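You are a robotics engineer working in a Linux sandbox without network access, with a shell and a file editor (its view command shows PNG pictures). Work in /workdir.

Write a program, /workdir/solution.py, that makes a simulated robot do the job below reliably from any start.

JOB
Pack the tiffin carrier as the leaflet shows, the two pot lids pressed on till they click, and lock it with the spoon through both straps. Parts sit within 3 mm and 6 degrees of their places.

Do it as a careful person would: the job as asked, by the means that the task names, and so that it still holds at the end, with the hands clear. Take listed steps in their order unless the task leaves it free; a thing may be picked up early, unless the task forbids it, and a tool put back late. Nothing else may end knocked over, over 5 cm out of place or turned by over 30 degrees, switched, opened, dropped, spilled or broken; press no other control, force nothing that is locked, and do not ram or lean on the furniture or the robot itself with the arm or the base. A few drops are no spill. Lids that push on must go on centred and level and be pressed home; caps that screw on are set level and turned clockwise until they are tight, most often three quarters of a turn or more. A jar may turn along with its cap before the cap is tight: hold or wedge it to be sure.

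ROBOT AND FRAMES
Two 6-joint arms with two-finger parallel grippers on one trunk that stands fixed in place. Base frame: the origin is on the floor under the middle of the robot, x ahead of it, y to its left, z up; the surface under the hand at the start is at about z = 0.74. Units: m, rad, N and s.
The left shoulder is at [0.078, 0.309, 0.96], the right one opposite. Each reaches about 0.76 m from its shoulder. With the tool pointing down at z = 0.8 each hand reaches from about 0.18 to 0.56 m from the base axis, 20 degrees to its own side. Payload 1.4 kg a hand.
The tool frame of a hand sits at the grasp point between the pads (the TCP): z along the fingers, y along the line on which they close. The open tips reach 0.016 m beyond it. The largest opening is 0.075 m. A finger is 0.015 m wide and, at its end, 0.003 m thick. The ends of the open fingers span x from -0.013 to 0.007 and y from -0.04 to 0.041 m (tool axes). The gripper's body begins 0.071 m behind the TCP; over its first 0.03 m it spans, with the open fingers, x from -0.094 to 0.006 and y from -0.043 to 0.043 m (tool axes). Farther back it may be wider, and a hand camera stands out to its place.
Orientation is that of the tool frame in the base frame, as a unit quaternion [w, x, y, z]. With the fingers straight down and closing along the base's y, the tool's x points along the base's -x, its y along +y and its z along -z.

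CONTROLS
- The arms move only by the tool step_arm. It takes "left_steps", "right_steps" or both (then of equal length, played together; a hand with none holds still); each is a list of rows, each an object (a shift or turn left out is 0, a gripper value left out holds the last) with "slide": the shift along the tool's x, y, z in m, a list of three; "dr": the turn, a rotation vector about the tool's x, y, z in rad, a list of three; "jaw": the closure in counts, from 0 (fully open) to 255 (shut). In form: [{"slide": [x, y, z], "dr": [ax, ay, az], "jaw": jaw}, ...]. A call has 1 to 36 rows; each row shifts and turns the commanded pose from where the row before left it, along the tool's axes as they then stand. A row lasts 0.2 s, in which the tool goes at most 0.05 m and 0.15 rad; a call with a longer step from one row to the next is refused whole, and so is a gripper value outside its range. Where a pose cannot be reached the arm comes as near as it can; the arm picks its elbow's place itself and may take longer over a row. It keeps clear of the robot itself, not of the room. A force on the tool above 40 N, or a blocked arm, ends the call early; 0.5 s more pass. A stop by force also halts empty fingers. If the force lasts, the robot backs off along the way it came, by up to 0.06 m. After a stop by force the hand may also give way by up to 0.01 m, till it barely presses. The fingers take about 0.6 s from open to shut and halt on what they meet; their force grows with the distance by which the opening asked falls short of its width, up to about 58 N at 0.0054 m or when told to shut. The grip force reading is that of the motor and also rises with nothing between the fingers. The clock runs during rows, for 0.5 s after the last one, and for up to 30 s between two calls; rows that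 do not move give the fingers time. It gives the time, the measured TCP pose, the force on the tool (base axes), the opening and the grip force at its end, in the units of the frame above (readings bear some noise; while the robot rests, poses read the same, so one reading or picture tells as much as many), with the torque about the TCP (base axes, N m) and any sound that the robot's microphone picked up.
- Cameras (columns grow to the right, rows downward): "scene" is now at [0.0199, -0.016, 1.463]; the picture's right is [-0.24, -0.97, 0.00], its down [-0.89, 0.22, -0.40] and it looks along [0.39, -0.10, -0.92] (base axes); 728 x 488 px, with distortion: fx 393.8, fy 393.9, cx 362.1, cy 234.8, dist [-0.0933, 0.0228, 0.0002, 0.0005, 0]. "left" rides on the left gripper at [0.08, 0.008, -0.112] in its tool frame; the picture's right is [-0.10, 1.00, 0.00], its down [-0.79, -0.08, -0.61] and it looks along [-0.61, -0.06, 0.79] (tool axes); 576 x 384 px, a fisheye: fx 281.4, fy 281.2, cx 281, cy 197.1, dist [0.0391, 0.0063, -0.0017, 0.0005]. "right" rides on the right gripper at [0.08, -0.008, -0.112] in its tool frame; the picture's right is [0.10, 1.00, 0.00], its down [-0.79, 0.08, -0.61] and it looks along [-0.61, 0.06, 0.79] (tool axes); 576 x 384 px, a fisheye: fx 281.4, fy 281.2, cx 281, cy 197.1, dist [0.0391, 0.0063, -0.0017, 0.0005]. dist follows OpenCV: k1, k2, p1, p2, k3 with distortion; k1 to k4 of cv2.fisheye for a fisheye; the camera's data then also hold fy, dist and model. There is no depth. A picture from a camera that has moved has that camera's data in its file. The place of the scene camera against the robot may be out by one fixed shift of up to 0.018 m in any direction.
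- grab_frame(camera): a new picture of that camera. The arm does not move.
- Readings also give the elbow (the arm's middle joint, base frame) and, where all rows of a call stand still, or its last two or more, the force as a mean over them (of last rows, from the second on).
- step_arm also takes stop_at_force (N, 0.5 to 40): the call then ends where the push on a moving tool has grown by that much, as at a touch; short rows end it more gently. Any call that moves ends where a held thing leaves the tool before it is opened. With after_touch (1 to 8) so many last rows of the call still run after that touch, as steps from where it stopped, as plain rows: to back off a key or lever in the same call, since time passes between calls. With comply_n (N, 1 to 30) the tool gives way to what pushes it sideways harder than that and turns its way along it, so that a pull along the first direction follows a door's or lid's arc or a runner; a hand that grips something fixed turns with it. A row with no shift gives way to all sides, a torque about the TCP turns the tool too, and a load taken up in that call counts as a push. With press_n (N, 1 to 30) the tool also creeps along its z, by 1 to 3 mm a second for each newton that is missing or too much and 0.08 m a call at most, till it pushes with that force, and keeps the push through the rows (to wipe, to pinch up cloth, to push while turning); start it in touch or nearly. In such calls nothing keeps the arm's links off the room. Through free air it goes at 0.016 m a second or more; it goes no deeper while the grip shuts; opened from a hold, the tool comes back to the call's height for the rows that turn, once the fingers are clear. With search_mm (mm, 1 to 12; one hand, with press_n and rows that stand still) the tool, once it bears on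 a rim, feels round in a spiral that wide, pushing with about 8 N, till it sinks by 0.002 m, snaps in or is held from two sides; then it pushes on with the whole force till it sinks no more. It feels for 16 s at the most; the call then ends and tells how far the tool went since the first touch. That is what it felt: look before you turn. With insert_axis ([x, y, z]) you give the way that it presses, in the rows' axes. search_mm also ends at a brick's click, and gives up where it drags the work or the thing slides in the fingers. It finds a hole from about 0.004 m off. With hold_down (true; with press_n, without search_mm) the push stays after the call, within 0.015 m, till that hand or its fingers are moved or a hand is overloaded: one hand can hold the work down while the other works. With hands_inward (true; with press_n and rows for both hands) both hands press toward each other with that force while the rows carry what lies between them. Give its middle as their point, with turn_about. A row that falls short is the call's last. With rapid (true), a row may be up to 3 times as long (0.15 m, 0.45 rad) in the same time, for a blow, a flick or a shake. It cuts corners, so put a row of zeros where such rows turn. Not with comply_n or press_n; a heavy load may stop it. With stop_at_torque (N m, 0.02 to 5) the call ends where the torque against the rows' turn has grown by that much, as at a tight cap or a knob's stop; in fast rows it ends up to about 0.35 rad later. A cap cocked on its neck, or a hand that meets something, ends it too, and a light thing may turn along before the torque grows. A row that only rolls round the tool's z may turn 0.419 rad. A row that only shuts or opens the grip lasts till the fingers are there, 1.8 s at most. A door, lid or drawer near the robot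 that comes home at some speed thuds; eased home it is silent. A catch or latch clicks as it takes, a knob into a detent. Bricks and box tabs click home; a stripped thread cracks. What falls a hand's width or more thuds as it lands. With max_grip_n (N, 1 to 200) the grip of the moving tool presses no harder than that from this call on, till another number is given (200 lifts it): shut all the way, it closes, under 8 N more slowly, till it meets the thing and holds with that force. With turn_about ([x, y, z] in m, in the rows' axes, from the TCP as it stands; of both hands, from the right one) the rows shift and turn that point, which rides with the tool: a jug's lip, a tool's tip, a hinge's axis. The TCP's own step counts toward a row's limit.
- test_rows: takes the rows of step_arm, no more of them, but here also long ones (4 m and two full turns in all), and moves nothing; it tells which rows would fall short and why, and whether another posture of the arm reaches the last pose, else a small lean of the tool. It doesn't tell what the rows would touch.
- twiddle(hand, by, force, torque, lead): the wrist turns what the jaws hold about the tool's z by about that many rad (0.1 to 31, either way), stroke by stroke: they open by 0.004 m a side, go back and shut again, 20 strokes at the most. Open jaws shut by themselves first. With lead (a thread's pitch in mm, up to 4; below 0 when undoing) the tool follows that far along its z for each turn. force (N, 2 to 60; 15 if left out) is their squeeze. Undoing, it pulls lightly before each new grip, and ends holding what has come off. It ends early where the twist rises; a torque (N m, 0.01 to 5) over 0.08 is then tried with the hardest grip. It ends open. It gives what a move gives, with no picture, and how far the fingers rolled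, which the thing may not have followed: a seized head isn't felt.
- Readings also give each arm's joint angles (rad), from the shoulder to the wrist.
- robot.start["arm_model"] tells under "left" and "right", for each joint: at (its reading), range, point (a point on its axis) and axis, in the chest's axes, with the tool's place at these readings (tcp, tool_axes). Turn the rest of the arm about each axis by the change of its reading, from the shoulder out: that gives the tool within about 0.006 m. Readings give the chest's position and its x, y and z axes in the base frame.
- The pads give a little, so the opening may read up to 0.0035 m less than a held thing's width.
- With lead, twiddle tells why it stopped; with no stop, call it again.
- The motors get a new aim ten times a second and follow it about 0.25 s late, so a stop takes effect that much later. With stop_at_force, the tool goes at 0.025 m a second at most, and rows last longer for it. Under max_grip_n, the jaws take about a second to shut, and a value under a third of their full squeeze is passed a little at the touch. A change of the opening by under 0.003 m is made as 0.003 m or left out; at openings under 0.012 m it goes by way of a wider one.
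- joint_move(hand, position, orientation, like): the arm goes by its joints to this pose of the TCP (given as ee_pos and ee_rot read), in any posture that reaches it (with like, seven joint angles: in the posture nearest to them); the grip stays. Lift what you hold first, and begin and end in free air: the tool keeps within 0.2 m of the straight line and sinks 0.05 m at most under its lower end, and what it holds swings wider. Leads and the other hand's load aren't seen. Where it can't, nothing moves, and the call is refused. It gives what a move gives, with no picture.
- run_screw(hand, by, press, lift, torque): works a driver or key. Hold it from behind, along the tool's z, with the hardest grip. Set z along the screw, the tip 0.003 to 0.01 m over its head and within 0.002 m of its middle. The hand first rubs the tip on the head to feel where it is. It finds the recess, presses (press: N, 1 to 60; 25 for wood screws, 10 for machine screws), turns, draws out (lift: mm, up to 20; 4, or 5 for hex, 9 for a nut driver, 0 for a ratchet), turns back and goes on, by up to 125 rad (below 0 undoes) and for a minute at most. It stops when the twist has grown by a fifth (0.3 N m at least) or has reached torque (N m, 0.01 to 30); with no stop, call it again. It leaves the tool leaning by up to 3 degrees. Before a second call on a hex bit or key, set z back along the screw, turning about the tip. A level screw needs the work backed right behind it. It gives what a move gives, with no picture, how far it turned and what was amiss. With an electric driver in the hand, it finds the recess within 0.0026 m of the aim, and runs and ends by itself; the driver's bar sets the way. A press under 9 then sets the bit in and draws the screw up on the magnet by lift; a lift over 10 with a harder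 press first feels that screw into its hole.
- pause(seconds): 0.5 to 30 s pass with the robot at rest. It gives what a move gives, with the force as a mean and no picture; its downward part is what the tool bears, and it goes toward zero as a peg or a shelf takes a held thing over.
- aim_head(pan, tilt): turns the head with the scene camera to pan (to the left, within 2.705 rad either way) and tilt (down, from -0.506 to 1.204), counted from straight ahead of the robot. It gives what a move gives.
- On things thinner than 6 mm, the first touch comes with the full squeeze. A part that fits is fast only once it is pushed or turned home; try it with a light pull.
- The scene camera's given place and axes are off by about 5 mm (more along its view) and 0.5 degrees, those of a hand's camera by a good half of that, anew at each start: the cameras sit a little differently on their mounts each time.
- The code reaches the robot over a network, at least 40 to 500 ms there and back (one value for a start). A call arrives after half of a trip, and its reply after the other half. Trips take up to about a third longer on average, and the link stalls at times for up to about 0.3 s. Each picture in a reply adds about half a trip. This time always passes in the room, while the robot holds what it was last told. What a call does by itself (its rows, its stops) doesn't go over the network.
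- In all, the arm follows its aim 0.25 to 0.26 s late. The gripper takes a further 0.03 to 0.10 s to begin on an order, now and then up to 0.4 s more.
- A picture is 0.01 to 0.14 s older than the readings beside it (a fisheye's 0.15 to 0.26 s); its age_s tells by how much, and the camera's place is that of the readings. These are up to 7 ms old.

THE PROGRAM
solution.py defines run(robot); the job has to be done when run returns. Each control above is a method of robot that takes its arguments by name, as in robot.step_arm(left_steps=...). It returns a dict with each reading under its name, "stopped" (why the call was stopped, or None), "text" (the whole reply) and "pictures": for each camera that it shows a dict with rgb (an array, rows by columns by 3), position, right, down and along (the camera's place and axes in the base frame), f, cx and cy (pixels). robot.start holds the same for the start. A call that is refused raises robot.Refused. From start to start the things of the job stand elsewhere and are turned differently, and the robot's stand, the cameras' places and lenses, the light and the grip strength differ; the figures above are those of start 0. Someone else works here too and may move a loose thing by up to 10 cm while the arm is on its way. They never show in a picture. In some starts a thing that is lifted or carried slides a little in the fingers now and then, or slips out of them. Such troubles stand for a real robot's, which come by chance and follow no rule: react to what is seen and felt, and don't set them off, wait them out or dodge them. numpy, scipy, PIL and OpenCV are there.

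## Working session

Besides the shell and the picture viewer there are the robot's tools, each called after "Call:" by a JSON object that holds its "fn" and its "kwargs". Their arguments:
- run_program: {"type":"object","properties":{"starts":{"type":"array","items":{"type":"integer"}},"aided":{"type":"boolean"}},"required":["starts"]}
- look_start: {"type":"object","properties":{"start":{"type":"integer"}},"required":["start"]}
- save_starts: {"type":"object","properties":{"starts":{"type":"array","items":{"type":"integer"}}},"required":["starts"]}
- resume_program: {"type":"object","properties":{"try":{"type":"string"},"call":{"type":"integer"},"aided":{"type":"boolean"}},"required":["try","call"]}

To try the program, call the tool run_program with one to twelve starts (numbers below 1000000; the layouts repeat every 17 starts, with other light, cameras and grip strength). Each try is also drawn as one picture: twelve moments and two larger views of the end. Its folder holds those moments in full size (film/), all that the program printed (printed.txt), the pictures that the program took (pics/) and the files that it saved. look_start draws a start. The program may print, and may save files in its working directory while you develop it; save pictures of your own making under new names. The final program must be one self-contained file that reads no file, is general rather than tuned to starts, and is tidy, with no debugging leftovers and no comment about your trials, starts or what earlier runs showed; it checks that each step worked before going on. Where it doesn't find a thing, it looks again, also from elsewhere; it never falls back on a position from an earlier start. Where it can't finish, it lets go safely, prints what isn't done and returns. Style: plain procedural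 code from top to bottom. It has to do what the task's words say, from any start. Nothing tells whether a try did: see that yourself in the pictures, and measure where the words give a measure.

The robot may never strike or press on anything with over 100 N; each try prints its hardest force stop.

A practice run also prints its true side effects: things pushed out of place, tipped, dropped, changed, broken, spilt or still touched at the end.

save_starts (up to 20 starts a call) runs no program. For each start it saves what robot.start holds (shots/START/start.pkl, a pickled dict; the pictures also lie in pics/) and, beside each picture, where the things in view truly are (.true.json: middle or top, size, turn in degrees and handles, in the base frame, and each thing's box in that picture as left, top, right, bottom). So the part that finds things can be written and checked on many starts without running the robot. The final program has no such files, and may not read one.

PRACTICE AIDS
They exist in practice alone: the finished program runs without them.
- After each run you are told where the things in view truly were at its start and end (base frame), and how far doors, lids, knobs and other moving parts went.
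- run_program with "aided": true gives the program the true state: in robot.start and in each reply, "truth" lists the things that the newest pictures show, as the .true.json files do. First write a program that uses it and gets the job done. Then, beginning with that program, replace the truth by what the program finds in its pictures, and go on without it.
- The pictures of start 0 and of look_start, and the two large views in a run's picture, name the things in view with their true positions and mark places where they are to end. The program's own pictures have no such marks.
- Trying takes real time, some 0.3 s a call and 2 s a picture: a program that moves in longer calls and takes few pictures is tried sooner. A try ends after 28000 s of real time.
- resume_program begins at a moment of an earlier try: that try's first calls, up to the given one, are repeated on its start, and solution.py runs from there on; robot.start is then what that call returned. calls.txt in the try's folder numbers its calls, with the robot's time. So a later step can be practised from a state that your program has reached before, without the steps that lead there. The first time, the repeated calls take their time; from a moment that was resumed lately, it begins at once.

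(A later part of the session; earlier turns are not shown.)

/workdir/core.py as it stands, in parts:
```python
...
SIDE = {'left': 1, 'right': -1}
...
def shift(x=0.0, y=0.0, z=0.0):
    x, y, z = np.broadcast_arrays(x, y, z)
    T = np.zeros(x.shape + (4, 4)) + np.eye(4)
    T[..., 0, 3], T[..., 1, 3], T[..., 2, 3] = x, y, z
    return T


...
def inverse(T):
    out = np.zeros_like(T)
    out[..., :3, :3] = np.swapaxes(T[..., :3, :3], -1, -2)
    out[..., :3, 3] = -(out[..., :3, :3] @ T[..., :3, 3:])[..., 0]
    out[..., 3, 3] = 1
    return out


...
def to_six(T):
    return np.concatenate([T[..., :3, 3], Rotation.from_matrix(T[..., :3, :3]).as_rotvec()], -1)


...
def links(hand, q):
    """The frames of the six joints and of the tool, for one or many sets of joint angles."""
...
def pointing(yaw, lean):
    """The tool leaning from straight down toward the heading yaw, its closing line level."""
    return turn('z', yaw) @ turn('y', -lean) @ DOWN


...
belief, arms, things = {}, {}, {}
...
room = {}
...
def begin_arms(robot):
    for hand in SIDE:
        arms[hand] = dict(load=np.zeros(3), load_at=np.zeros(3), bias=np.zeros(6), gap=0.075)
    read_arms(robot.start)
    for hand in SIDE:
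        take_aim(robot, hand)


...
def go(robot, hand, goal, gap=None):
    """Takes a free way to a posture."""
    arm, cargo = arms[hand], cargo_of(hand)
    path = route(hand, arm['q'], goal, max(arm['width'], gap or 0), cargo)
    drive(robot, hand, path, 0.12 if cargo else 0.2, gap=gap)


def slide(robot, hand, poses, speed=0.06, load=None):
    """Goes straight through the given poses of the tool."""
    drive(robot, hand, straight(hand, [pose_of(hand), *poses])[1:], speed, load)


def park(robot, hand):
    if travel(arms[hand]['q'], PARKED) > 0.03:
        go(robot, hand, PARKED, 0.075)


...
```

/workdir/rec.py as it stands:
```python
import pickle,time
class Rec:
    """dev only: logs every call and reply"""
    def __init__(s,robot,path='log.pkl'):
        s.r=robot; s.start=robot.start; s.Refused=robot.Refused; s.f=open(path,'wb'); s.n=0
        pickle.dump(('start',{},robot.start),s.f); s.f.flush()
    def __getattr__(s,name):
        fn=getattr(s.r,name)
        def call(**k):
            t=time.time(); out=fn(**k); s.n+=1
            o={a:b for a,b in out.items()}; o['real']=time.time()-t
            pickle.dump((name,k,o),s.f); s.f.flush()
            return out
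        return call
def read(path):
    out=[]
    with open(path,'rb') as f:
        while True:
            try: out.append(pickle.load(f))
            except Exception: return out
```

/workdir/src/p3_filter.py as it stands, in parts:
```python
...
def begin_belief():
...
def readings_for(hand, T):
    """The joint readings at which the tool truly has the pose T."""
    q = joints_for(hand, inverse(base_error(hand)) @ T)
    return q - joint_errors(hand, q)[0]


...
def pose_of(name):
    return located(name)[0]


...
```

```bash
cd /workdir && cat src/p6_find.py; cat tools/dev.py; cat tools/ov.py tools/z1.py 2>/dev/null; ls tools
```

```text
# ---------------------------------------------------------------- finding the parts

PLAN_X, PLAN_Y = np.arange(0.14, 0.8, 0.002), np.arange(-0.78, 0.62, 0.002)
KINDS = [TIERS, INNER_LIDS] + [(name,) for name in SHAPES if name not in TIERS + INNER_LIDS]


def plan_view(xs, ys, z):
    return np.stack(np.meshgrid(xs, ys, [z], indexing='ij'), -1)[:, :, 0]


def pixels(picture, points):
    """Where points of the room lie in a picture, and which of them it shows."""
    X = apply(inverse(camera_located(picture)[0]), points)
    uv = project(picture, X).reshape(-1, points.shape[-2], 2)
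    return uv, (sample(picture['clear'], uv) > 0) & (X[..., 2] > 0)


def add_hues(picture):
    """Notes for each pixel the logarithms of red and green over blue, less the table's, and if it shows the table."""
    logs = np.log(picture['image'] + 2)
    logs[..., :2] -= logs[..., 2:]
    uv, shown = pixels(picture, block_points(range(200, 600, 10), range(-500, 500, 10), (1000 * TABLE,)))
    tones = sample(logs, uv)[shown]
    logs -= np.median(tones[tones[:, 0] <= np.median(tones[:, 0])], 0)
    picture['hues'] = logs[..., :2].copy()
    picture['table'] = (np.abs(logs - (0.02, 0.01, -0.2)) < (0.15, 0.09, 0.65)).all(-1).astype(np.uint8)


def merit(picture, name, fit):
    """How well a fit bears out that the part stands there on the table: outline, colour and surroundings."""
    if not fit['found']:
        return 0
    shape, T = SHAPES[name], camera_located(picture)[0] @ fit['pose']
    uv, shown = pixels(picture, apply(T, shape['patch']))
    shown &= sample(picture['image'], uv).max(-1) < 245
    hue = np.array(shape.get('hue', STEEL_HUE))
    off = np.median(sample(picture['hues'], uv)[shown], 0) - hue if shown.mean() > 0.5 else 0.2 * hue
    uv, shown = pixels(picture, apply(T, ring_points(shape['radius'] + 14, (-shape.get('raised', 0),))))
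    bare = sample(picture['table'], uv)[shown].sum() / (shown.sum() + 1)
    return fit['found'] / (len(fit['edges']) + 4) - 1.5 * (off @ off) / (hue @ hue) - 1.5 * max(0, 0.45 - bare)


def rough_places(picture, name, count):
    """Where on the table the level outline of a part best fits a picture that is laid flat."""
    shape = SHAPES[name]
    edges = shape['edges'][(shape['edges'][:, 16] > 0) & (shape['edges'][:, 8] == 1)]
    edges = edges[edges[:, 2] == np.median(edges[:, 2])]
    ground = shape.get('raised', 0) * MM + TABLE
    uv, shown = pixels(picture, plan_view(PLAN_X, PLAN_Y, ground + edges[0, 2]))
    flat = cv2.GaussianBlur(sample(picture['image'], uv) @ edges[0, 12:15].astype(np.float32), (0, 0), 0.8)
    slope = np.stack(np.gradient(flat), -1)
    slope *= shown[..., None]
    slope /= np.linalg.norm(slope, axis=-1, keepdims=True) + 4
    half = int(shape['radius']) // 2 + 2
    slope = cv2.copyMakeBorder(slope, half, half, half, half, cv2.BORDER_CONSTANT)
    yaws = np.arange(0, shape['period'], 3 * DEG) if shape['girth'] < shape['radius'] / 2 else [0]
    best, best_yaw = np.full(flat.shape, -np.inf), np.zeros(flat.shape)
    for yaw in yaws:
        turned, stencil = moved(edges, turn('z', yaw)), np.zeros((2 * half + 1, 2 * half + 1, 2), np.float32)
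        np.add.at(stencil, tuple((turned[:, :2] / 0.002 + half).round().astype(int).T), -turned[:, 9:11])
        score = cv2.matchTemplate(slope, stencil, cv2.TM_CCORR) / len(edges)
        best, best_yaw = np.maximum(best, score), np.where(score > best, yaw, best_yaw)
    places = []
    while len(places) < count and best.max() > 0.15:
        i, j = np.unravel_index(np.argmax(best), best.shape)
        places.append(shift(PLAN_X[i], PLAN_Y[j], ground) @ turn('z', best_yaw[i, j]))
        best[max(0, i - 10):i + 11, max(0, j - 10):j + 11] = 0
    return places


def sighting(picture, name, place, in_view):
    """The fit of a part from a rough place, with the best of all its headings."""
    shape, sigma = SHAPES[name], spread(3, 0.2, 0.1, 2)
    sigma[2] += 0.3 * np.sqrt(np.diag(belief['P'])[AT['scene']][2]) * (picture['camera'] == 'scene')
    fit = refit(picture, name, place, sigma, in_view)
    if 'period' in shape and fit['found']:
        headings = fit['place'] @ turn('z', np.arange(0, 2 * np.pi, DEG))
        fit = max((refit(picture, name, guess, sigma, in_view) for guess in likeliest(picture, name, headings, shape['edges'], 3)),
                  key=lambda other: other['found'])
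    return fit


def overlap(name, T, other, place):
    """Whether two parts would stand on each other."""
    spines = [apply(pose, block_points(np.linspace(-1, 1, 9) * (SHAPES[part]['radius'] - SHAPES[part]['girth']), [0], [0]))
              for part, pose in ((name, T), (other, place))]
    return cdist(spines[0][:, :2], spines[1][:, :2]).min() < 0.75 * (SHAPES[name]['girth'] + SHAPES[other]['girth']) * MM


def search(picture, verdict, names):
    """Looks all over the table for the named parts, and enters each where it fits better than it did."""
    in_view = blockers(picture['camera'])
    in_view = ({name: back for name, back in in_view[0].items() if name not in names}, in_view[1])
    taken = {name: pose_of(name) for name in in_view[0] if things[name]['carrier'] == 'table'}
    offers = [(merit(picture, name, verdict[name]) + 0.08, name, pose_of(name), None) for name in names if name in verdict]
    offers += [(0, name, pose_of(name), None) for name in names if name in things and name not in verdict]
    for kind in KINDS:
        sought = [name for name in kind if name in names]
        for place in rough_places(picture, kind[0], len(kind) + 4) if sought else ():
            if not any(overlap(kind[0], place, *other) for other in taken.items()):
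                fit = sighting(picture, kind[0], place, in_view)
                if fit['found'] and len(fit['edges']) > 0.7 * facing(SHAPES[kind[0]]['edges'], fit['pose']).sum():
                    offers += [(merit(picture, name, fit), name, fit['place'], fit) for name in sought]
    note_offers(offers)
    for worth, name, place, fit in sorted(offers, key=lambda offer: -offer[0]):
        if name in taken or (fit and worth < SHAPES[name].get('sure', 0.55)) or any(overlap(name, place, *other) for other in taken.items()):
            continue
        taken[name] = place
        if fit:
            enter(picture, name, place)
    for name in set(names) - set(taken):
        things.pop(name, None)


def enter(picture, name, place):
    """Takes a part into the filter at the place where a picture shows it."""
    T = upright(inverse(pose_of('table')) @ place)
    T[2, 3] = SHAPES[name].get('raised', 0) * MM
    set_thing(name, 'table', T, spread(15, 0.2, 0.1, 4 if 'period' in SHAPES[name] else 0.01))
    fit = match(picture, SHAPES[name]['edges'], located(name), blockers(picture['camera']))
    if convincing(fit):
        absorb(fit)


# ---------------------------------------------------------------- whatever else stands on the table

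MAP_X, MAP_Y, MAP_Z = np.arange(0.21, 0.95, 0.01), np.arange(-0.9, 0.8, 0.01), TABLE + np.arange(0, 0.3, 0.01)


def carve(picture, solid):
    """Clears the cells of the room through which a picture shows the table or a known part."""
    eye, sight = camera_located(picture)[0], 0.7 if picture['camera'] in SIDE else 1.5
    free = cv2.morphologyEx(picture['table'], cv2.MORPH_CLOSE, np.ones((2, 2))) * np.float32(sight)
    for name in things:
        top = apply(pose_of(name), np.vstack([SHAPES[name]['points'], SHAPES[name]['edges'][:, :3]]))
        X = apply(inverse(eye), np.vstack([top, top * (1, 1, 0) + TABLE * UP]))
        if X[:, 2].min() > 0.03:
            hull, far = cv2.convexHull(project(picture, X).round().astype(np.int32)), np.linalg.norm(X, axis=1).max()
            patch = cv2.fillConvexPoly(np.zeros_like(free), hull, min(sight, far + 0.03))
            free = np.maximum(free, cv2.dilate(patch, np.ones((9, 9))))
    free = cv2.erode(free * picture['clear'], cv2.getStructuringElement(cv2.MORPH_ELLIPSE, (9, 9)))
    for level, z in zip(solid, MAP_Z):
        cells = plan_view(MAP_X, MAP_Y, z)
        uv, shown = pixels(picture, cells)
        level &= ~(shown & (np.linalg.norm(cells - eye[:3, 3], axis=-1) < sample(free, uv)))


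def map_room(solid):
    """Keeps the surface of what is left standing on the table, and the wall at the table's right end."""
    room['wall'] = MAP_Y[np.argmax((~solid[0]).sum(0) > 8)]
    solid[:3] = np.maximum.accumulate(solid[2::-1])[::-1]
    solid = np.minimum.accumulate(solid)
    k, i, j = np.nonzero(solid & ~binary_erosion(solid, border_value=1) & (MAP_Y > room['wall'] + 0.03))
    kept = (k < 5) | ((k + i + j) % 2 == 0)
    rest = apply(pose_of('spoon'), block_points(np.linspace(-58, 48, 12), (-11, 11), (0,)))
    room['clutter'] = balls(np.vstack([np.c_[MAP_X[i], MAP_Y[j], MAP_Z[k]][kept], rest]), 0.004)


# ---------------------------------------------------------------- looking around

VIEWS = [(hand, x, y * SIDE[hand], yaw * SIDE[hand]) for hand in ('right', 'left')
         for x, y, yaw in ((0.28, 0.44, -0.25), (0.3, 0.33, 0.35), (0.42, 0.22, 0), (0.3, 0.1, -0.7))]


def inspect(robot, camera, thorough=False):
    """Takes a picture and searches it for the parts that are missing or no longer where they were."""
    picture = picture_of(robot, camera)
    if camera in SIDE:
        study_fingers(picture)
    verdict = study(picture)
    add_hues(picture)
    doubted = [name for name in verdict if things[name]['carrier'] == 'table' and (thorough or not verdict[name]['good'])]
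    search(picture, verdict, missing() + doubted)
    return picture


def missing():
    return [name for name in SHAPES if name not in things]


def view_from(robot, view, thorough=False):
    hand, x, y, yaw = view
    park(robot, OTHER[hand])
    go(robot, hand, readings_for(hand, shift(x, y, 1.05) @ pointing(yaw, 0.08)), 0.075)
    return inspect(robot, hand, thorough)


def find_missing(robot):
    """Looks from the head and then from one viewpoint after another, till every part has been seen."""
    for aside in (0, 0.05):
        for hand in SIDE:
            if missing():
                park(robot, hand)
        if missing():
            inspect(robot, 'scene')
        for hand, x, y, yaw in VIEWS:
            if missing():
                view_from(robot, (hand, x + aside, y, yaw - 6 * aside * SIDE[hand]))
    if missing():
        raise Trouble('not found: ' + ', '.join(missing()))


def survey(robot):
    """Finds the parts and maps all else, with the hands above anything that may stand on the table."""
    room.update(ground=0.98, wall=-0.63, clutter=np.zeros((0, 4)))
    for hand in SIDE:
        slide(robot, hand, [shift(z=max(0.01, 1.06 - pose_of(hand)[2, 3])) @ pose_of(hand)], 0.15)
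    for hand in SIDE:
        park(robot, hand)
    robot.aim_head(pan=-0.05, tilt=1.1)
    inspect(robot, 'scene')
    solid = np.ones((len(MAP_Z), len(MAP_X), len(MAP_Y)), bool)
    for view in VIEWS:
        carve(view_from(robot, view, thorough=True), solid)
    park(robot, 'left')
    find_missing(robot)
    carve(inspect(robot, 'scene'), solid)
    map_room(solid)
    room['ground'] = TABLE + 0.04


def note_offers(offers):
    pass
import sys,json,pickle,time,glob
sys.path.insert(0,'/workdir')
import numpy as np, cv2
import core as C
from core import *
from rec import read
np.set_printoptions(precision=2,suppress=True,linewidth=170)
NAMES={'tiffin frame':'frame','green chutney pot':'green pot','red pickle pot':'red pot','carrying handle':'handle','locking spoon':'spoon','green pot lid':'green lid','red pot lid':'red lid'}
def truth_list(items):
    out={};n=0
    for t in items:
        name=NAMES.get(t['name'],t['name'])
        if name=='inner lid': n+=1; name=f'inner lid {n}'
        if name in SHAPES and 'centre' in t:
            out[name]=shift(t['centre'][0],t['centre'][1],t['foot_top_z'][0]-TABLE)@turn('z',t['yaw']*DEG)
    return out
def layout(start):
    items=[]
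    for s in range(start%17,51,17):
        for f in sorted(glob.glob(f'/workdir/shots/{s}/pics/*.true.json'),reverse=True):
            for t in json.load(open(f))['things']:
                if not any(u['name']==t['name'] and np.hypot(u['centre'][0]-t['centre'][0],u['centre'][1]-t['centre'][1])<0.02 for u in items): items.append(t)
    return items
def set_arms(o):
    for h in SIDE:
        q=np.delete(o[h+'_joint angles'],2)
        T=shift(*o[h+'_ee_pos']); w,x,y,z=o[h+'_ee_rot']; T[:3,:3]=Rotation.from_quat([x,y,z,w]).as_matrix()
        if h in arms and 'q' in arms[h] and belief: loosen_play(h,q-arms[h]['q'])
        arms.setdefault(h,dict(load=np.zeros(3),load_at=np.zeros(3)))
        arms[h].update(q=q,width=o[h+'_gripper_width'])
def draw(pic,verdict,scale=2,allthings=False):
    im=cv2.resize((255*(pic['rgb'][:,:,::-1]/255.)**0.7).astype(np.uint8),None,fx=scale,fy=scale,interpolation=cv2.INTER_CUBIC)
    for name,f in verdict.items():
        uv=project(pic,apply(f['pose'],f['edges'][:,:3]))
        for p,h in zip(uv,f['hits']):
            col=((0,255,0) if h>0.5 else (0,0,255)) if f.get('good',True) else ((255,255,0) if h>0.5 else (255,0,255))
            cv2.circle(im,tuple(((p+0.5)*scale*16-8).round().astype(int)),16,col,-1,cv2.LINE_AA,4)
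    if 'clear' in pic:
        m=cv2.resize(pic['clear'],None,fx=scale,fy=scale,interpolation=cv2.INTER_NEAREST); cs,_=cv2.findContours(m,cv2.RETR_LIST,cv2.CHAIN_APPROX_SIMPLE); cv2.drawContours(im,cs,-1,(0,160,255),1)
    return im if pic['camera']=='scene' else im[::-1,::-1].copy()
def sheet(ims,W=1730,f='/workdir/view/a.png'):
    x=y=hh=0; pos=[]
    for im in ims:
        if x+im.shape[1]>W: x=0;y+=hh+2;hh=0
        pos.append((x,y)); x+=im.shape[1]; hh=max(hh,im.shape[0])
    S=np.zeros((y+hh,max(p[0]+im.shape[1] for p,im in zip(pos,ims)),3),np.uint8)
    for im,(x,y) in zip(ims,pos): S[y:y+im.shape[0],x:x+im.shape[1]]=im
    cv2.imwrite(f,S)
def label(im,s): cv2.putText(im,str(s),(5,16),0,0.55,(0,255,255),1); return im
def states(run):
    d=glob.glob(f'/workdir/runs/{run}*')[0]; L=read(d+'/log.pkl'); S=read(d+'/states.pkl'); first=S[0][0]-1 if L[0][2]['t']>0.5 else 0
    for n,cam,before,res in S:
        o=L[n-first][2] if L[n-first][0]=='grab_frame' else L[0][2]
        if cam in o.get('pictures',{}): yield n,cam,o['pictures'][cam],before,res
def restore(before):
    for d,s in zip((belief,arms,things),pickle.loads(before)): d.clear(); d.update(s)
    belief['P']=belief['P'].astype(float)
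room.update(ground=TABLE,wall=-2,clutter=np.zeros((0,4)))
def survey_pictures(run):
    L=read(glob.glob(f'/workdir/runs/{run}*')[0]+'/log.pkl')
    for n,k,o in L:
        if n!='grab_frame' or 'left_joint angles' in o: set_arms(o)
        if n=='grab_frame': yield prepare(o['pictures'][k['camera']],k['camera'])
from dev import *
# ov.py run[_start] calls... : sheet of overlays
run=glob.glob(f'/workdir/runs/{sys.argv[1]}*')[0]; ims=[]; sc=1.0
for a in sys.argv[2:]:
    if a.startswith('x'): sc=float(a[1:]); continue
    for f in sorted(glob.glob(f'{run}/ov/{int(a):04d}*.jpg')): ims.append(cv2.resize(cv2.imread(f),None,fx=sc,fy=sc,interpolation=cv2.INTER_AREA))
sheet(ims)
from dev import *
# z1.py run name calls... : zoomed crops round a part, bare and with the fit
run,name=sys.argv[1:3]; calls=[int(a) for a in sys.argv[3:] if a[0] not in 'xb']; sc=([float(a[1:]) for a in sys.argv[3:] if a[0]=='x']+[3])[0]; ims=[]
for n,cam,pic,before,res in states(run):
    if n in calls:
        restore(before); p=prepare(pic,cam); v=study(p)
        T=inverse(camera_located(p)[0])@pose_of(name); uv=project(p,apply(T,SHAPES[name]['edges'][:,:3])); lo=np.maximum(uv.min(0)-14,0).astype(int); hi=(uv.max(0)+14).astype(int)
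        for vv in ([{}] if 'b' in sys.argv else [])+[{k:f for k,f in v.items()}]:
            q=dict(p,camera='scene'); q.pop('clear'); im=draw(q,vv,sc)[int(lo[1]*sc):int(hi[1]*sc),int(lo[0]*sc):int(hi[0]*sc)]
            ims.append(label(im[::-1,::-1].copy() if cam!='scene' else im.copy(),f"{n} {v[name]['share']:.2f} {v[name]['found']:.0f}/{len(v[name]['edges'])}" if name in v else n))
sheet(ims)
__pycache__
c1.py
c2.py
c3.py
c4.py
cal0.py
cal1.py
cal12.py
cal2.py
cal3.py
d1.py
d2.py
dev.py
exp_move1.py
exp_servo.py
f1.py
f2.py
f3.py
f4.py
f5.py
f6.py
f7.py
f8.py
fake.py
fing.py
kin.py
lf.py
lf2.py
m1.py
m2.py
m3.py
mont.py
ov.py
rect.py
rect2.py
rect3.py
replay.py
s1.py
s2.py
s3.py
s4.py
s5.py
servo0.py
sol_truth.py
stack.py
t1.py
t2.py
t3.py
t4.py
t5.py
t6.py
tab.py
tab2.py
vis0.py
z1.py
```

```bash
cd /workdir && grep -n "checkpoint\|=====\|Mishap" runs/015_start32/trace.txt | cut -c1-160; ls view; ls runs | tail -8; cat rec.py; cat build.sh
```

```text
25: == checkpoint errand at call 27
27:===== frame right 0.4 lean 16 [ 60.5  -2.5 193.7] table [ 374.9 -125.5]
46: == checkpoint frame_hover at call 43
123: == checkpoint errand at call 99
125:===== rice tier right 0.8 lean 24 [-15.1  53.2  50.2] frame [ 369.2 -126.7]
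164: == checkpoint rice_tier_hover at call 126
177: == checkpoint errand at call 134
179:===== inner lid 1 right 0.6 lean 8 [ 1.3  0.  20.9] rice tier [ 370.2 -125.9]
208: == checkpoint inner_lid_1_hover at call 156
220: == checkpoint errand at call 163
222:===== curry tier left 0.3 lean 8 [33.5 43.9 50.9] table [470.  10.]
242: == checkpoint curry_tier_hover at call 181
289: == checkpoint errand at call 214
291:===== curry tier right 0.2 lean 16 [-13.9  53.5  50.7] rice tier [ 370.4 -125.6]
331: == checkpoint curry_tier_hover at call 243
344: == checkpoint errand at call 251
346:===== inner lid 2 right 0.4 lean 16 [-2.5  0.  20.7] curry tier [ 370.1 -125.6]
383: == checkpoint inner_lid_2_hover at call 281
395: == checkpoint errand at call 288
397:===== chapati tier right 0.2 lean 16 [-13.9  53.5  50.7] curry tier [ 370.2 -125.4]
450: == checkpoint chapati_tier_hover at call 328
478: == checkpoint errand at call 351
480:===== inner lid 3 right 0.7 lean 8 [ 1.3  0.  20.9] chapati tier [ 368.9 -125.1]
507: == checkpoint inner_lid_3_hover at call 372
519: == checkpoint errand at call 379
521:===== empty tier right 0.7 lean 24 [-15.1  53.2  50.2] chapati tier [ 369.3 -124.8]
584: == checkpoint empty_tier_hover at call 429
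596: == checkpoint errand at call 436
598:===== red pot left 0.3 lean 8 [-1.3  0.  30.9] table [270.  50.]
616: == checkpoint red_pot_hover at call 452
628: == checkpoint errand at call 459
630:===== red pot right 1.0 lean 0 [ 0.  0. 31.] empty tier [ 387.1 -142.9]
658: == checkpoint red_pot_hover at call 483
809:Mishap with the red pot: the red pot does not go in.
819: == checkpoint red_pot_hover at call 609
833: == checkpoint errand at call 618
835:===== red pot right 1.0 lean 0 [ 0.  0. 31.] empty tier [ 384.7 -142.1]
860: == checkpoint red_pot_hover at call 638
1014:Mishap with the red pot: the red pot does not go in.
1021: == checkpoint red_pot_hover at call 766
1035: == checkpoint errand at call 775
1037:===== red pot right 1.0 lean 0 [ 0.  0. 31.] empty tier [ 384.9 -137.3]
1061: == checkpoint red_pot_hover at call 793
1103: == checkpoint errand at call 821
1105:===== green pot left 0.3 lean 8 [-1.3  0.  30.9] table [270.  50.]
1123: == checkpoint green_pot_hover at call 836
1135: == checkpoint errand at call 843
1137:===== green pot right 1.0 lean 0 [ 0.  0. 31.] empty tier [356.7 -96. ]
1143:Mishap with the green pot: the green pot is not where it was.
1147: == checkpoint errand at call 854
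1149:===== green pot right 1.0 lean 0 [ 0.  0. 31.] empty tier [356.7 -96. ]
1154:Mishap with the green pot: the green pot is not where it was.
005_start12.pkl
005_start29.pkl
a.png
b.png
cal12.pkl
cam4.pkl
m0.png
m12.png
m6.png
mounts.pkl
014_start19
014_start21
014_start23
014_start27
014_start28
014_start32
015_start23
015_start32
import pickle,time
class Rec:
    """dev only: logs every call and reply"""
    def __init__(s,robot,path='log.pkl'):
        s.r=robot; s.start=robot.start; s.Refused=robot.Refused; s.f=open(path,'wb'); s.n=0
        pickle.dump(('start',{},robot.start),s.f); s.f.flush()
    def __getattr__(s,name):
        fn=getattr(s.r,name)
        def call(**k):
            t=time.time(); out=fn(**k); s.n+=1
            o={a:b for a,b in out.items()}; o['real']=time.time()-t
            pickle.dump((name,k,o),s.f); s.f.flush()
            return out
        return call
def read(path):
    out=[]
    with open(path,'rb') as f:
        while True:
            try: out.append(pickle.load(f))
            except Exception: return out
#!/bin/sh
cd /workdir; cat src/p[0-9]*.py > core.py
```

View /workdir/start0/pics/000_scene.png

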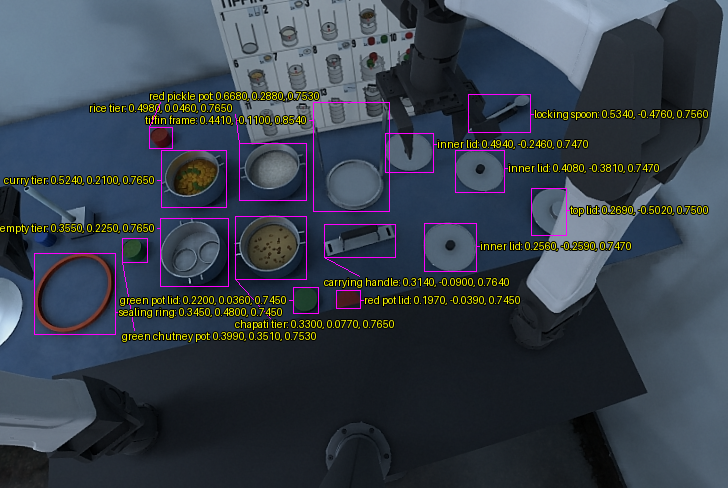

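```bash
cd /workdir && sed -n 27,75p runs/015_start32/trace.txt | cut -c1-170; echo ...; sed -n 630,690p runs/015_start32/trace.txt | cut -c1-170
```

```text
===== frame right 0.4 lean 16 [ 60.5  -2.5 193.7] table [ 374.9 -125.5]
   m[29] t=111 r rows 28 miss [-0 2 -2 5 -1 -1] bias [1 -0 -0 2 2 1] w 20.2 F [-2.6 -0.3 -1.4]
   p[30] right frae:0.90/0
   m[31] t=114 r rows 10 miss [-0 -5 6 -2 1 3] bias [1 -1 1 0 2 1] w 20.2 F [3.3 0.2 0.9]
   p[32] right frae:0.98/3
   m[33] t=117 r rows 10 miss [1 1 -0 4 1 -2] bias [1 1 -1 1 2 0] w 20.2 F [0.4 -0.4 1.4]
   p[34] right frae:0.94/1
   m[35] t=119 r rows 3 miss [1 1 6 -2 1 -0] bias [1 0 -1 -0 2 1] w 2.8 F [-0.6 -0.1 2.7]
   p[36] right frae:0.96/1
   m[37] t=121 r rows 6 miss [0 2 4 12 -1 1] bias [1 0 -1 -0 2 1] w 2.8 F [0.2 -1.0 -4.7]
   m[38] t=124 r rows 13 miss [-0 5 7 5 1 -1] bias [1 0 -1 -0 2 1] w 2.8 F [-2.7 -1.6 -5.0]
   p[39] right frae:0.92/0
  in hand [ 1.   0.7  3.2  0.2 -0.2 -0.3] 0.0028
   m[40] t=128 r rows 14 miss [-1 6 -1 10 -5 -5] bias [1 -1 -3 -2 2 1] w 2.8 F [1.8 0.8 -2.8]
   p[41] right frae:0.88/0
  arrive[41] frame @table 375,68: [5.5 -4.0 -2.7 -0.7 -1.0 0.2] +-[2.8 2.8 0.4 0.1 0.1]
   m[42] t=130 r rows 3 miss [-1 -1 1 6 -4 -0] bias [1 -3 -3 -4 3 3] w 2.8 F [1.0 0.8 -3.1]
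   p[43] right frae:0.88/0
  aligned[43] frame @table 375,68: [2.4 -2.0 -0.3 -0.4 -0.3 0.2] +-[2.8 2.8 0.4 0.1 0.1]
 == checkpoint frame_hover at call 43
  aligned[43] frame @table 375,68: [2.4 -2.0 -0.3 -0.4 -0.3 0.2] +-[2.8 2.8 0.4 0.1 0.1]
   m[44] t=132 r rows 4 miss [-1 -8 -1 8 -1 -1] bias [1 -3 -3 -7 5 2] w 2.8 F [-0.3 -0.6 -0.2]
   p[45] right frae:0.88/2
  down[45] frame @table 375,0: [9.5 -2.4 2.0 -0.4 -0.4 -1.5] +-[2.8 2.8 0.4 0.1 0.1]
   m[46] t=133 r rows 3 miss [2 -20 -1 32 1 0] bias [1 -2 -2 -7 4 2] w 2.8 F [-4.4 -2.0 1.3]
   p[47] right frae:0.90/0
  down[47] frame @table 375,0: [9.3 -2.4 2.0 -0.3 -0.4 -1.6] +-[2.8 2.8 0.4 0.1 0.1]
   m[48] t=136 r rows 6 miss [-0 -1 7 4 -0 0] bias [1 -2 -2 -6 4 2] w 2.8 F [0.3 -0.4 -5.1]
   p[49] right frae:0.90/1
   m[50] t=137 r rows 4 miss [-0 2 5 3 -1 2] bias [1 -2 -4 -7 4 2] w 2.8 F [-1.1 -0.9 -5.4]
   m[51] t=139 r rows 3 miss [1 -0 0 1 -0 -3] bias [1 -2 -7 -8 4 0] w 2.8 F [-0.4 -0.2 -4.4]
   p[52] right frae:0.90/0
  aligned[52] frame @table 375,68: [3.3 -0.8 -0.3 -0.0 -0.2 -0.1] +-[2.8 2.8 0.4 0.1 0.1]
   m[53] t=141 r rows 4 miss [-1 -4 -5 7 0 -5] bias [1 -2 -6 -7 4 2] w 2.8 F [1.1 0.4 -2.3]
   p[54] right frae:0.94/0
  down[54] frame @table 374,0: [8.1 -2.0 2.0 -0.1 -0.4 -0.2] +-[2.8 2.8 0.4 0.1 0.1]
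   m[55] t=142 r rows 3 miss [1 -17 -3 30 -0 0] bias [1 -1 -6 -7 3 2] w 2.8 F [-4.6 -1.8 0.3]
   p[56] right frae:0.92/0
  down[56] frame @table 374,0: [7.9 -2.0 1.9 -0.1 -0.4 -0.1] +-[2.8 2.8 0.4 0.1 0.1]
   m[57] t=144 r rows 6 miss [-0 2 1 8 -0 -0] bias [1 -1 -5 -6 3 1] w 2.8 F [0.0 -0.1 -5.1]
   p[58] right frae:0.92/0
   m[59] t=146 r rows 4 miss [1 0 1 2 -2 -1] bias [1 -2 -5 -8 3 1] w 2.8 F [-1.6 -0.4 -4.7]
   m[60] t=148 r rows 3 miss [-3 0 2 1 -0 -0] bias [-0 -2 -5 -9 3 1] w 2.8 F [-1.8 -0.9 -4.8]
   p[61] right frae:0.88/0
  aligned[61] frame @table 375,68: [2.1 -1.7 -0.5 0.0 0.1 -0.0] +-[2.8 2.8 0.4 0.1 0.1]
   m[62] t=150 r rows 4 miss [4 -1 -10 9 2 1] bias [1 -2 -6 -8 2 1] w 2.8 F [1.8 0.8 -3.0]
   p[63] right frae:0.96/0
  down[63] frame @table 374,0: [7.4 -1.6 2.1 -0.0 -0.2 0.1] +-[2.8 2.8 0.4 0.1 0.1]
   m[64] t=151 r rows 3 miss [1 -14 -7 29 1 -5] bias [1 -2 -6 -8 2 1] w 2.8 F [-2.3 -2.9 0.1]
...
===== red pot right 1.0 lean 0 [ 0.  0. 31.] empty tier [ 387.1 -142.9]
   m[461] t=789 l rows 34 miss [-4 -6 1 4 -4 -2] bias [-1 -3 -1 0 -1 -1] w 75.0 F [0.9 0.7 -0.1]
   m[463] t=799 r rows 40 miss [5 1 -2 -6 -6 2] bias [-0 -1 1 -6 -6 0] w 48.7 F [0.2 -0.8 1.0]
   p[464] right frae:0.97/3
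   m[465] t=801 r rows 8 miss [6 -1 1 -7 -5 2] bias [-2 -1 2 -4 -3 -0] w 48.7 F [-0.9 1.6 0.4]
   p[466] right frae:1.00/2
   m[467] t=803 r rows 3 miss [4 -1 -2 12 -5 -0] bias [-4 -1 1 -1 -1 -1] w 48.7 F [-0.8 0.7 0.8]
   p[468] right frae:1.00/0
   m[469] t=805 r rows 8 miss [-1 6 -10 3 -4 1] bias [-6 -1 1 -5 2 -1] w 48.7 F [-0.9 -0.3 1.2]
   p[470] right 
   m[471] t=807 r rows 3 miss [1 -1 -0 -1 -1 -0] bias [-5 -3 4 -6 3 -1] w 48.7 F [0.4 -0.2 -0.9]
   p[472] right 
   m[473] t=809 r rows 3 miss [2 -1 0 -0 2 1] bias [-5 -3 4 -5 3 -1] w 38.9 F [1.1 0.9 -0.5]
   p[474] right frae:1.00/1 redt!:0.60/0
   m[475] t=811 r rows 6 miss [1 -0 -6 -0 -2 0] bias [-5 -3 4 -5 3 -1] w 38.9 F [0.2 0.6 -2.7]
   m[476] t=814 r rows 10 miss [-1 7 -15 11 -0 1] bias [-5 -2 3 -4 3 -1] w 38.9 F [0.0 -0.3 -3.2]
   p[477] right frae:1.00/0 redt:0.94/0
  in hand [ 0.   0.  -0.5  0.  -0.4  0.2] 0.0389
   m[478] t=821 r rows 29 miss [5 -2 -1 -2 8 7] bias [-4 -5 6 -7 3 -1] w 38.9 F [2.4 1.7 0.8]
   p[479] right empr:0.98/1 frae:0.95/4 redt:0.58/0
  arrive[479] red pot @empty 0,68: [0.0 0.0 1.1 0.6 0.1 0.0] +-[0.4 0.2 0.7 1.0 1.7]
  aligned[479] red pot @empty 0,68: [0.0 0.0 1.1 0.6 0.1 0.0] +-[0.4 0.2 0.7 1.0 1.7]
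   m[480] t=825 r rows 12 miss [3 1 4 -4 2 2] bias [-5 -4 6 -5 -0 -3] w 38.9 F [0.2 1.0 1.2]
   p[481] right empr:0.95/1 frae:0.96/2 redt!:0.38/0
  arrive[481] red pot @empty 0,20: [0.1 -1.0 -1.2 0.1 -0.2 -0.0] +-[0.7 0.5 0.9 1.1 1.8]
   m[482] t=826 r rows 3 miss [2 1 0 0 2 -1] bias [-6 -4 4 -4 -1 -4] w 38.9 F [0.6 -0.2 -0.7]
   p[483] right empr:0.94/2 frae:0.95/1 redt!:0.37/0
  aligned[483] red pot @empty 0,20: [0.1 0.2 -0.8 0.4 -0.2 -0.0] +-[0.8 0.7 1.0 1.2 1.9]
 == checkpoint red_pot_hover at call 483
  aligned[483] red pot @empty 0,20: [0.1 0.2 -0.8 0.4 -0.2 -0.0] +-[0.8 0.7 1.0 1.2 1.9]
   m[484] t=828 r rows 3 miss [3 -14 -2 5 -3 3] bias [-5 -4 3 -3 -2 -3] w 38.9 F [-2.9 -2.2 2.9]
   p[485] right empr:1.00/1 frae:0.95/1 redt!:0.22/0
  down[485] red pot @empty 0,5: [-0.3 -0.9 4.0 -0.0 -0.8 0.0] +-[1.0 0.9 1.1 1.3 2.0]
   m[486] t=830 r rows 3 miss [1 -12 -10 12 1 -0] bias [-5 -4 3 -3 -2 -3] w 38.9 F [-2.5 -1.8 2.5]
   p[487] right empr:0.97/1 frae:0.98/0 redt!:0.25/0
  down[487] red pot @empty 0,5: [-1.3 -0.1 3.8 0.3 -0.3 -0.0] +-[1.1 1.0 1.2 1.4 2.0]
   m[488] t=832 r rows 6 miss [-0 1 1 -2 -0 0] bias [-4 -3 3 -3 -2 -3] w 38.9 F [0.4 0.2 -1.9]
   p[489] right empr:0.97/3 frae:0.97/1 redt!:0.31/0
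   m[490] t=834 r rows 3 miss [-1 -4 -1 6 -1 0] bias [-4 -3 2 -2 -2 -2] w 38.9 F [-0.8 -1.0 -0.7]
   m[491] t=835 r rows 3 miss [1 -2 1 -1 -2 5] bias [-4 -1 2 -5 -1 -2] w 38.9 F [-0.9 -0.4 -0.7]
   m[492] t=836 r rows 3 miss [2 -0 -0 -0 -6 -4] bias [-4 -0 2 -5 -1 -5] w 38.9 F [-1.4 -1.2 -1.0]
   m[493] t=837 r rows 3 miss [4 -1 0 -3 1 1] bias [-4 -0 2 -5 3 -2] w 38.9 F [0.9 0.0 -0.3]
   p[494] right empr:0.97/0 frae:0.95/3 redt!:0.31/0
   m[495] t=839 r rows 3 miss [3 0 0 -0 -1 2] bias [-4 -0 2 -4 2 -2] w 38.9 F [0.0 -0.5 -0.6]
   m[496] t=840 r rows 3 miss [2 1 0 0 -1 -2] bias [-5 -0 2 -4 1 -3] w 38.9 F [-1.7 -0.8 -0.3]
   m[497] t=842 r rows 3 miss [0 -1 0 1 -3 0] bias [-5 -1 1 -4 2 -2] w 38.9 F [-1.5 -1.6 -1.4]
   p[498] right empr:1.00/0 frae:0.98/1 redt!:0.32/0
   m[499] t=843 r rows 3 miss [-0 -0 -1 1 -2 0] bias [-4 -0 1 -3 4 -2] w 38.9 F [-1.6 -1.3 -0.5]
   p[500] right empr:0.98/0 frae:0.94/1 redt!:0.33/0
  aligned[500] red pot @empty 0,20: [1.1 -0.2 0.5 0.4 -0.3 -0.0] +-[1.5 1.4 1.6 1.7 2.2]
   m[501] t=845 r rows 3 miss [2 -5 -14 9 2 2] bias [-4 -0 1 -3 4 -2] w 38.9 F [2.3 1.6 3.8]
   p[502] right empr:1.00/1 frae:0.98/0 redt!:0.25/2
  down[502] red pot @empty 1,5: [-1.4 0.1 3.9 0.7 0.4 0.0] +-[1.6 1.5 1.7 1.8 2.3]
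   m[503] t=846 r rows 3 miss [1 -17 -2 2 0 3] bias [-4 -0 1 -3 4 -2] w 38.9 F [-2.8 -1.3 3.0]
   p[504] right empr:1.00/0 frae:0.97/0 redt!:0.26/2
  down[504] red pot @empty 1,5: [-1.4 0.1 3.9 0.8 0.4 0.0] +-[1.6 1.6 1.7 1.8 2.4]
   m[505] t=849 r rows 6 miss [-0 4 -11 6 0 2] bias [-3 -0 1 -3 4 -1] w 38.9 F [0.4 -0.2 -1.5]
   p[506] right empr:0.98/2 frae:0.97/1 redt!:0.28/0
   m[507] t=850 r rows 3 miss [-0 0 0 -2 -0 4] bias [-3 -2 4 -4 3 -1] w 38.9 F [2.4 -0.2 -1.0]
   p[508] right empr:0.97/1 frae:0.95/0 redt!:0.36/0
  aligned[508] red pot @empty 0,20: [-0.3 -1.1 -0.3 0.5 0.4 0.0] +-[1.8 1.7 1.9 2.0 2.5]
```

```bash
cd /workdir && cp solution.py tools/sol_dev.py && cat > solution.py <<'EOF'
import sys
sys.path.insert(0,'/workdir')
from devrun import *
def run(robot):
    begin_belief(); begin_arms(robot)
    room.update(ground=0.98, wall=-0.63, clutter=np.zeros((0, 4)))
    for hand in SIDE: slide(robot, hand, [shift(z=max(0.01, 1.06 - pose_of(hand)[2, 3])) @ pose_of(hand)], 0.15)
    for hand in SIDE: park(robot, hand)
    go(robot,'right',readings_for('right',shift(0.33,-0.2,1.0)@pointing(0.3,0)))
    out=[]
    def probe(T,d):
        A=links('right',arms['right']['aim'])[6]
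        rows=[]
        for G in [T]+[shift(*(np.array(d)*(i+1)))@T for i in range(34)]:
            s=to_six(inverse(A)@G); rows.append(dict(slide=s[:3].tolist(),dr=s[3:].tolist())); A=G
        r=robot.test_rows(right_steps=rows)
        out.append((T,d,r)); return r
    for y in (-0.2,-0.1,0,0.1,0.17):
        for z in (0.76,0.82,0.88):
            for yaw in (0,0.8,1.4,2.2):
                probe(shift(0.29,y,z)@pointing(yaw,0.15),(-0.005,0,0))
    pickle.dump(out,open('probe.pkl','wb'))
    print(out[0][2]); print(out[-2][2]['text'])
EOF
```

```text
(no output)
```

Call:
{"fn": "run_program", "kwargs": {"starts": [23]}}

```text
start 23: the program ran to its end; ended at 46 s after 67 calls; force stops 0; side effects: none; picture: runs/016_start23/film.png
truly, at the start (base frame, m): tiffin frame middle [0.409, -0.001, 0.854], turned -98.0 degrees; rice tier middle [0.5, 0.15, 0.765], turned -90.0 degrees; inner lid middle [0.266, -0.244, 0.747], turned -171.0 degrees; curry tier middle [0.491, 0.312, 0.765], turned -89.0 degrees; inner lid middle [0.406, -0.283, 0.747], turned -82.0 degrees; chapati tier middle [0.342, 0.149, 0.765], turned -8.0 degrees; inner lid middle [0.465, -0.141, 0.747], turned -89.0 degrees; empty tier middle [0.334, 0.335, 0.765], turned -80.0 degrees; green chutney pot middle [0.616, 0.33, 0.753], turned -112.0 degrees; red pickle pot middle [0.618, 0.426, 0.753], turned 180.0 degrees; top lid middle [0.318, -0.489, 0.75], turned -52.0 degrees; carrying handle middle [0.261, -0.025, 0.764], turned -92.0 degrees; locking spoon middle [0.514, -0.362, 0.756], turned -79.0 degrees; green pot lid middle [0.347, -0.126, 0.745], turned -149.0 degrees; red pot lid middle [0.529, -0.038, 0.745], turned -176.0 degrees; spoon rest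 middle [0.513, -0.358, 0.748], turned -79.0 degrees
truly, at the end (base frame, m): tiffin frame middle [0.409, -0.001, 0.854], turned -98.0 degrees; rice tier middle [0.5, 0.15, 0.765], turned -90.0 degrees; inner lid middle [0.266, -0.244, 0.747], turned -171.0 degrees; curry tier middle [0.491, 0.312, 0.765], turned -89.0 degrees; inner lid middle [0.406, -0.283, 0.747], turned -82.0 degrees; chapati tier middle [0.342, 0.149, 0.765], turned -8.0 degrees; inner lid middle [0.465, -0.141, 0.747], turned -89.0 degrees; empty tier middle [0.334, 0.335, 0.765], turned -80.0 degrees; green chutney pot middle [0.616, 0.33, 0.753], turned -112.0 degrees; red pickle pot middle [0.618, 0.426, 0.753], turned 180.0 degrees; top lid middle [0.318, -0.489, 0.75], turned -52.0 degrees; carrying handle middle [0.261, -0.025, 0.764], turned -92.0 degrees; locking spoon middle [0.514, -0.362, 0.756], turned -79.0 degrees; green pot lid middle [0.347, -0.126, 0.745], turned -149.0 degrees; red pot lid middle [0.529, -0.038, 0.745], turned -176.0 degrees; spoon rest middle [0.513, -0.358, 0.748], turned -79.0 degrees
{'stopped': None, 'text': "right hand would fall short: row 5, 6, 7, 8, 9, 10, 11, 12, 13, 14, 15, 16, 17, 18, 19, 20, 21, 22, 23, 24, 25, 26, 27, 28, 29, 30, 31, 32, 33, 34, 35 (row 5: the arm would meet the robot's body; short by 0.005 m and 0.0 rad; no clear posture reaches the last pose from here)", 'right hand would fall short': "row 5, 6, 7, 8, 9, 10, 11, 12, 13, 14, 15, 16, 17, 18, 19, 20, 21, 22, 23, 24, 25, 26, 27, 28, 29, 30, 31, 32, 33, 34, 35 (row 5: the arm would meet the robot's body; short by 0.005 m and 0.0 rad; no clear posture reaches the last pose from here)", 'pictures': {}}
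right hand would fall short: row 1, 2, 3, 4, 5, 6, 7, 8, 9, 10 (row 1: joint 4 at its end (1 is at the shoulder); short by 0.033 m and 0.087 rad; another posture of the arm reaches the last pose)
```

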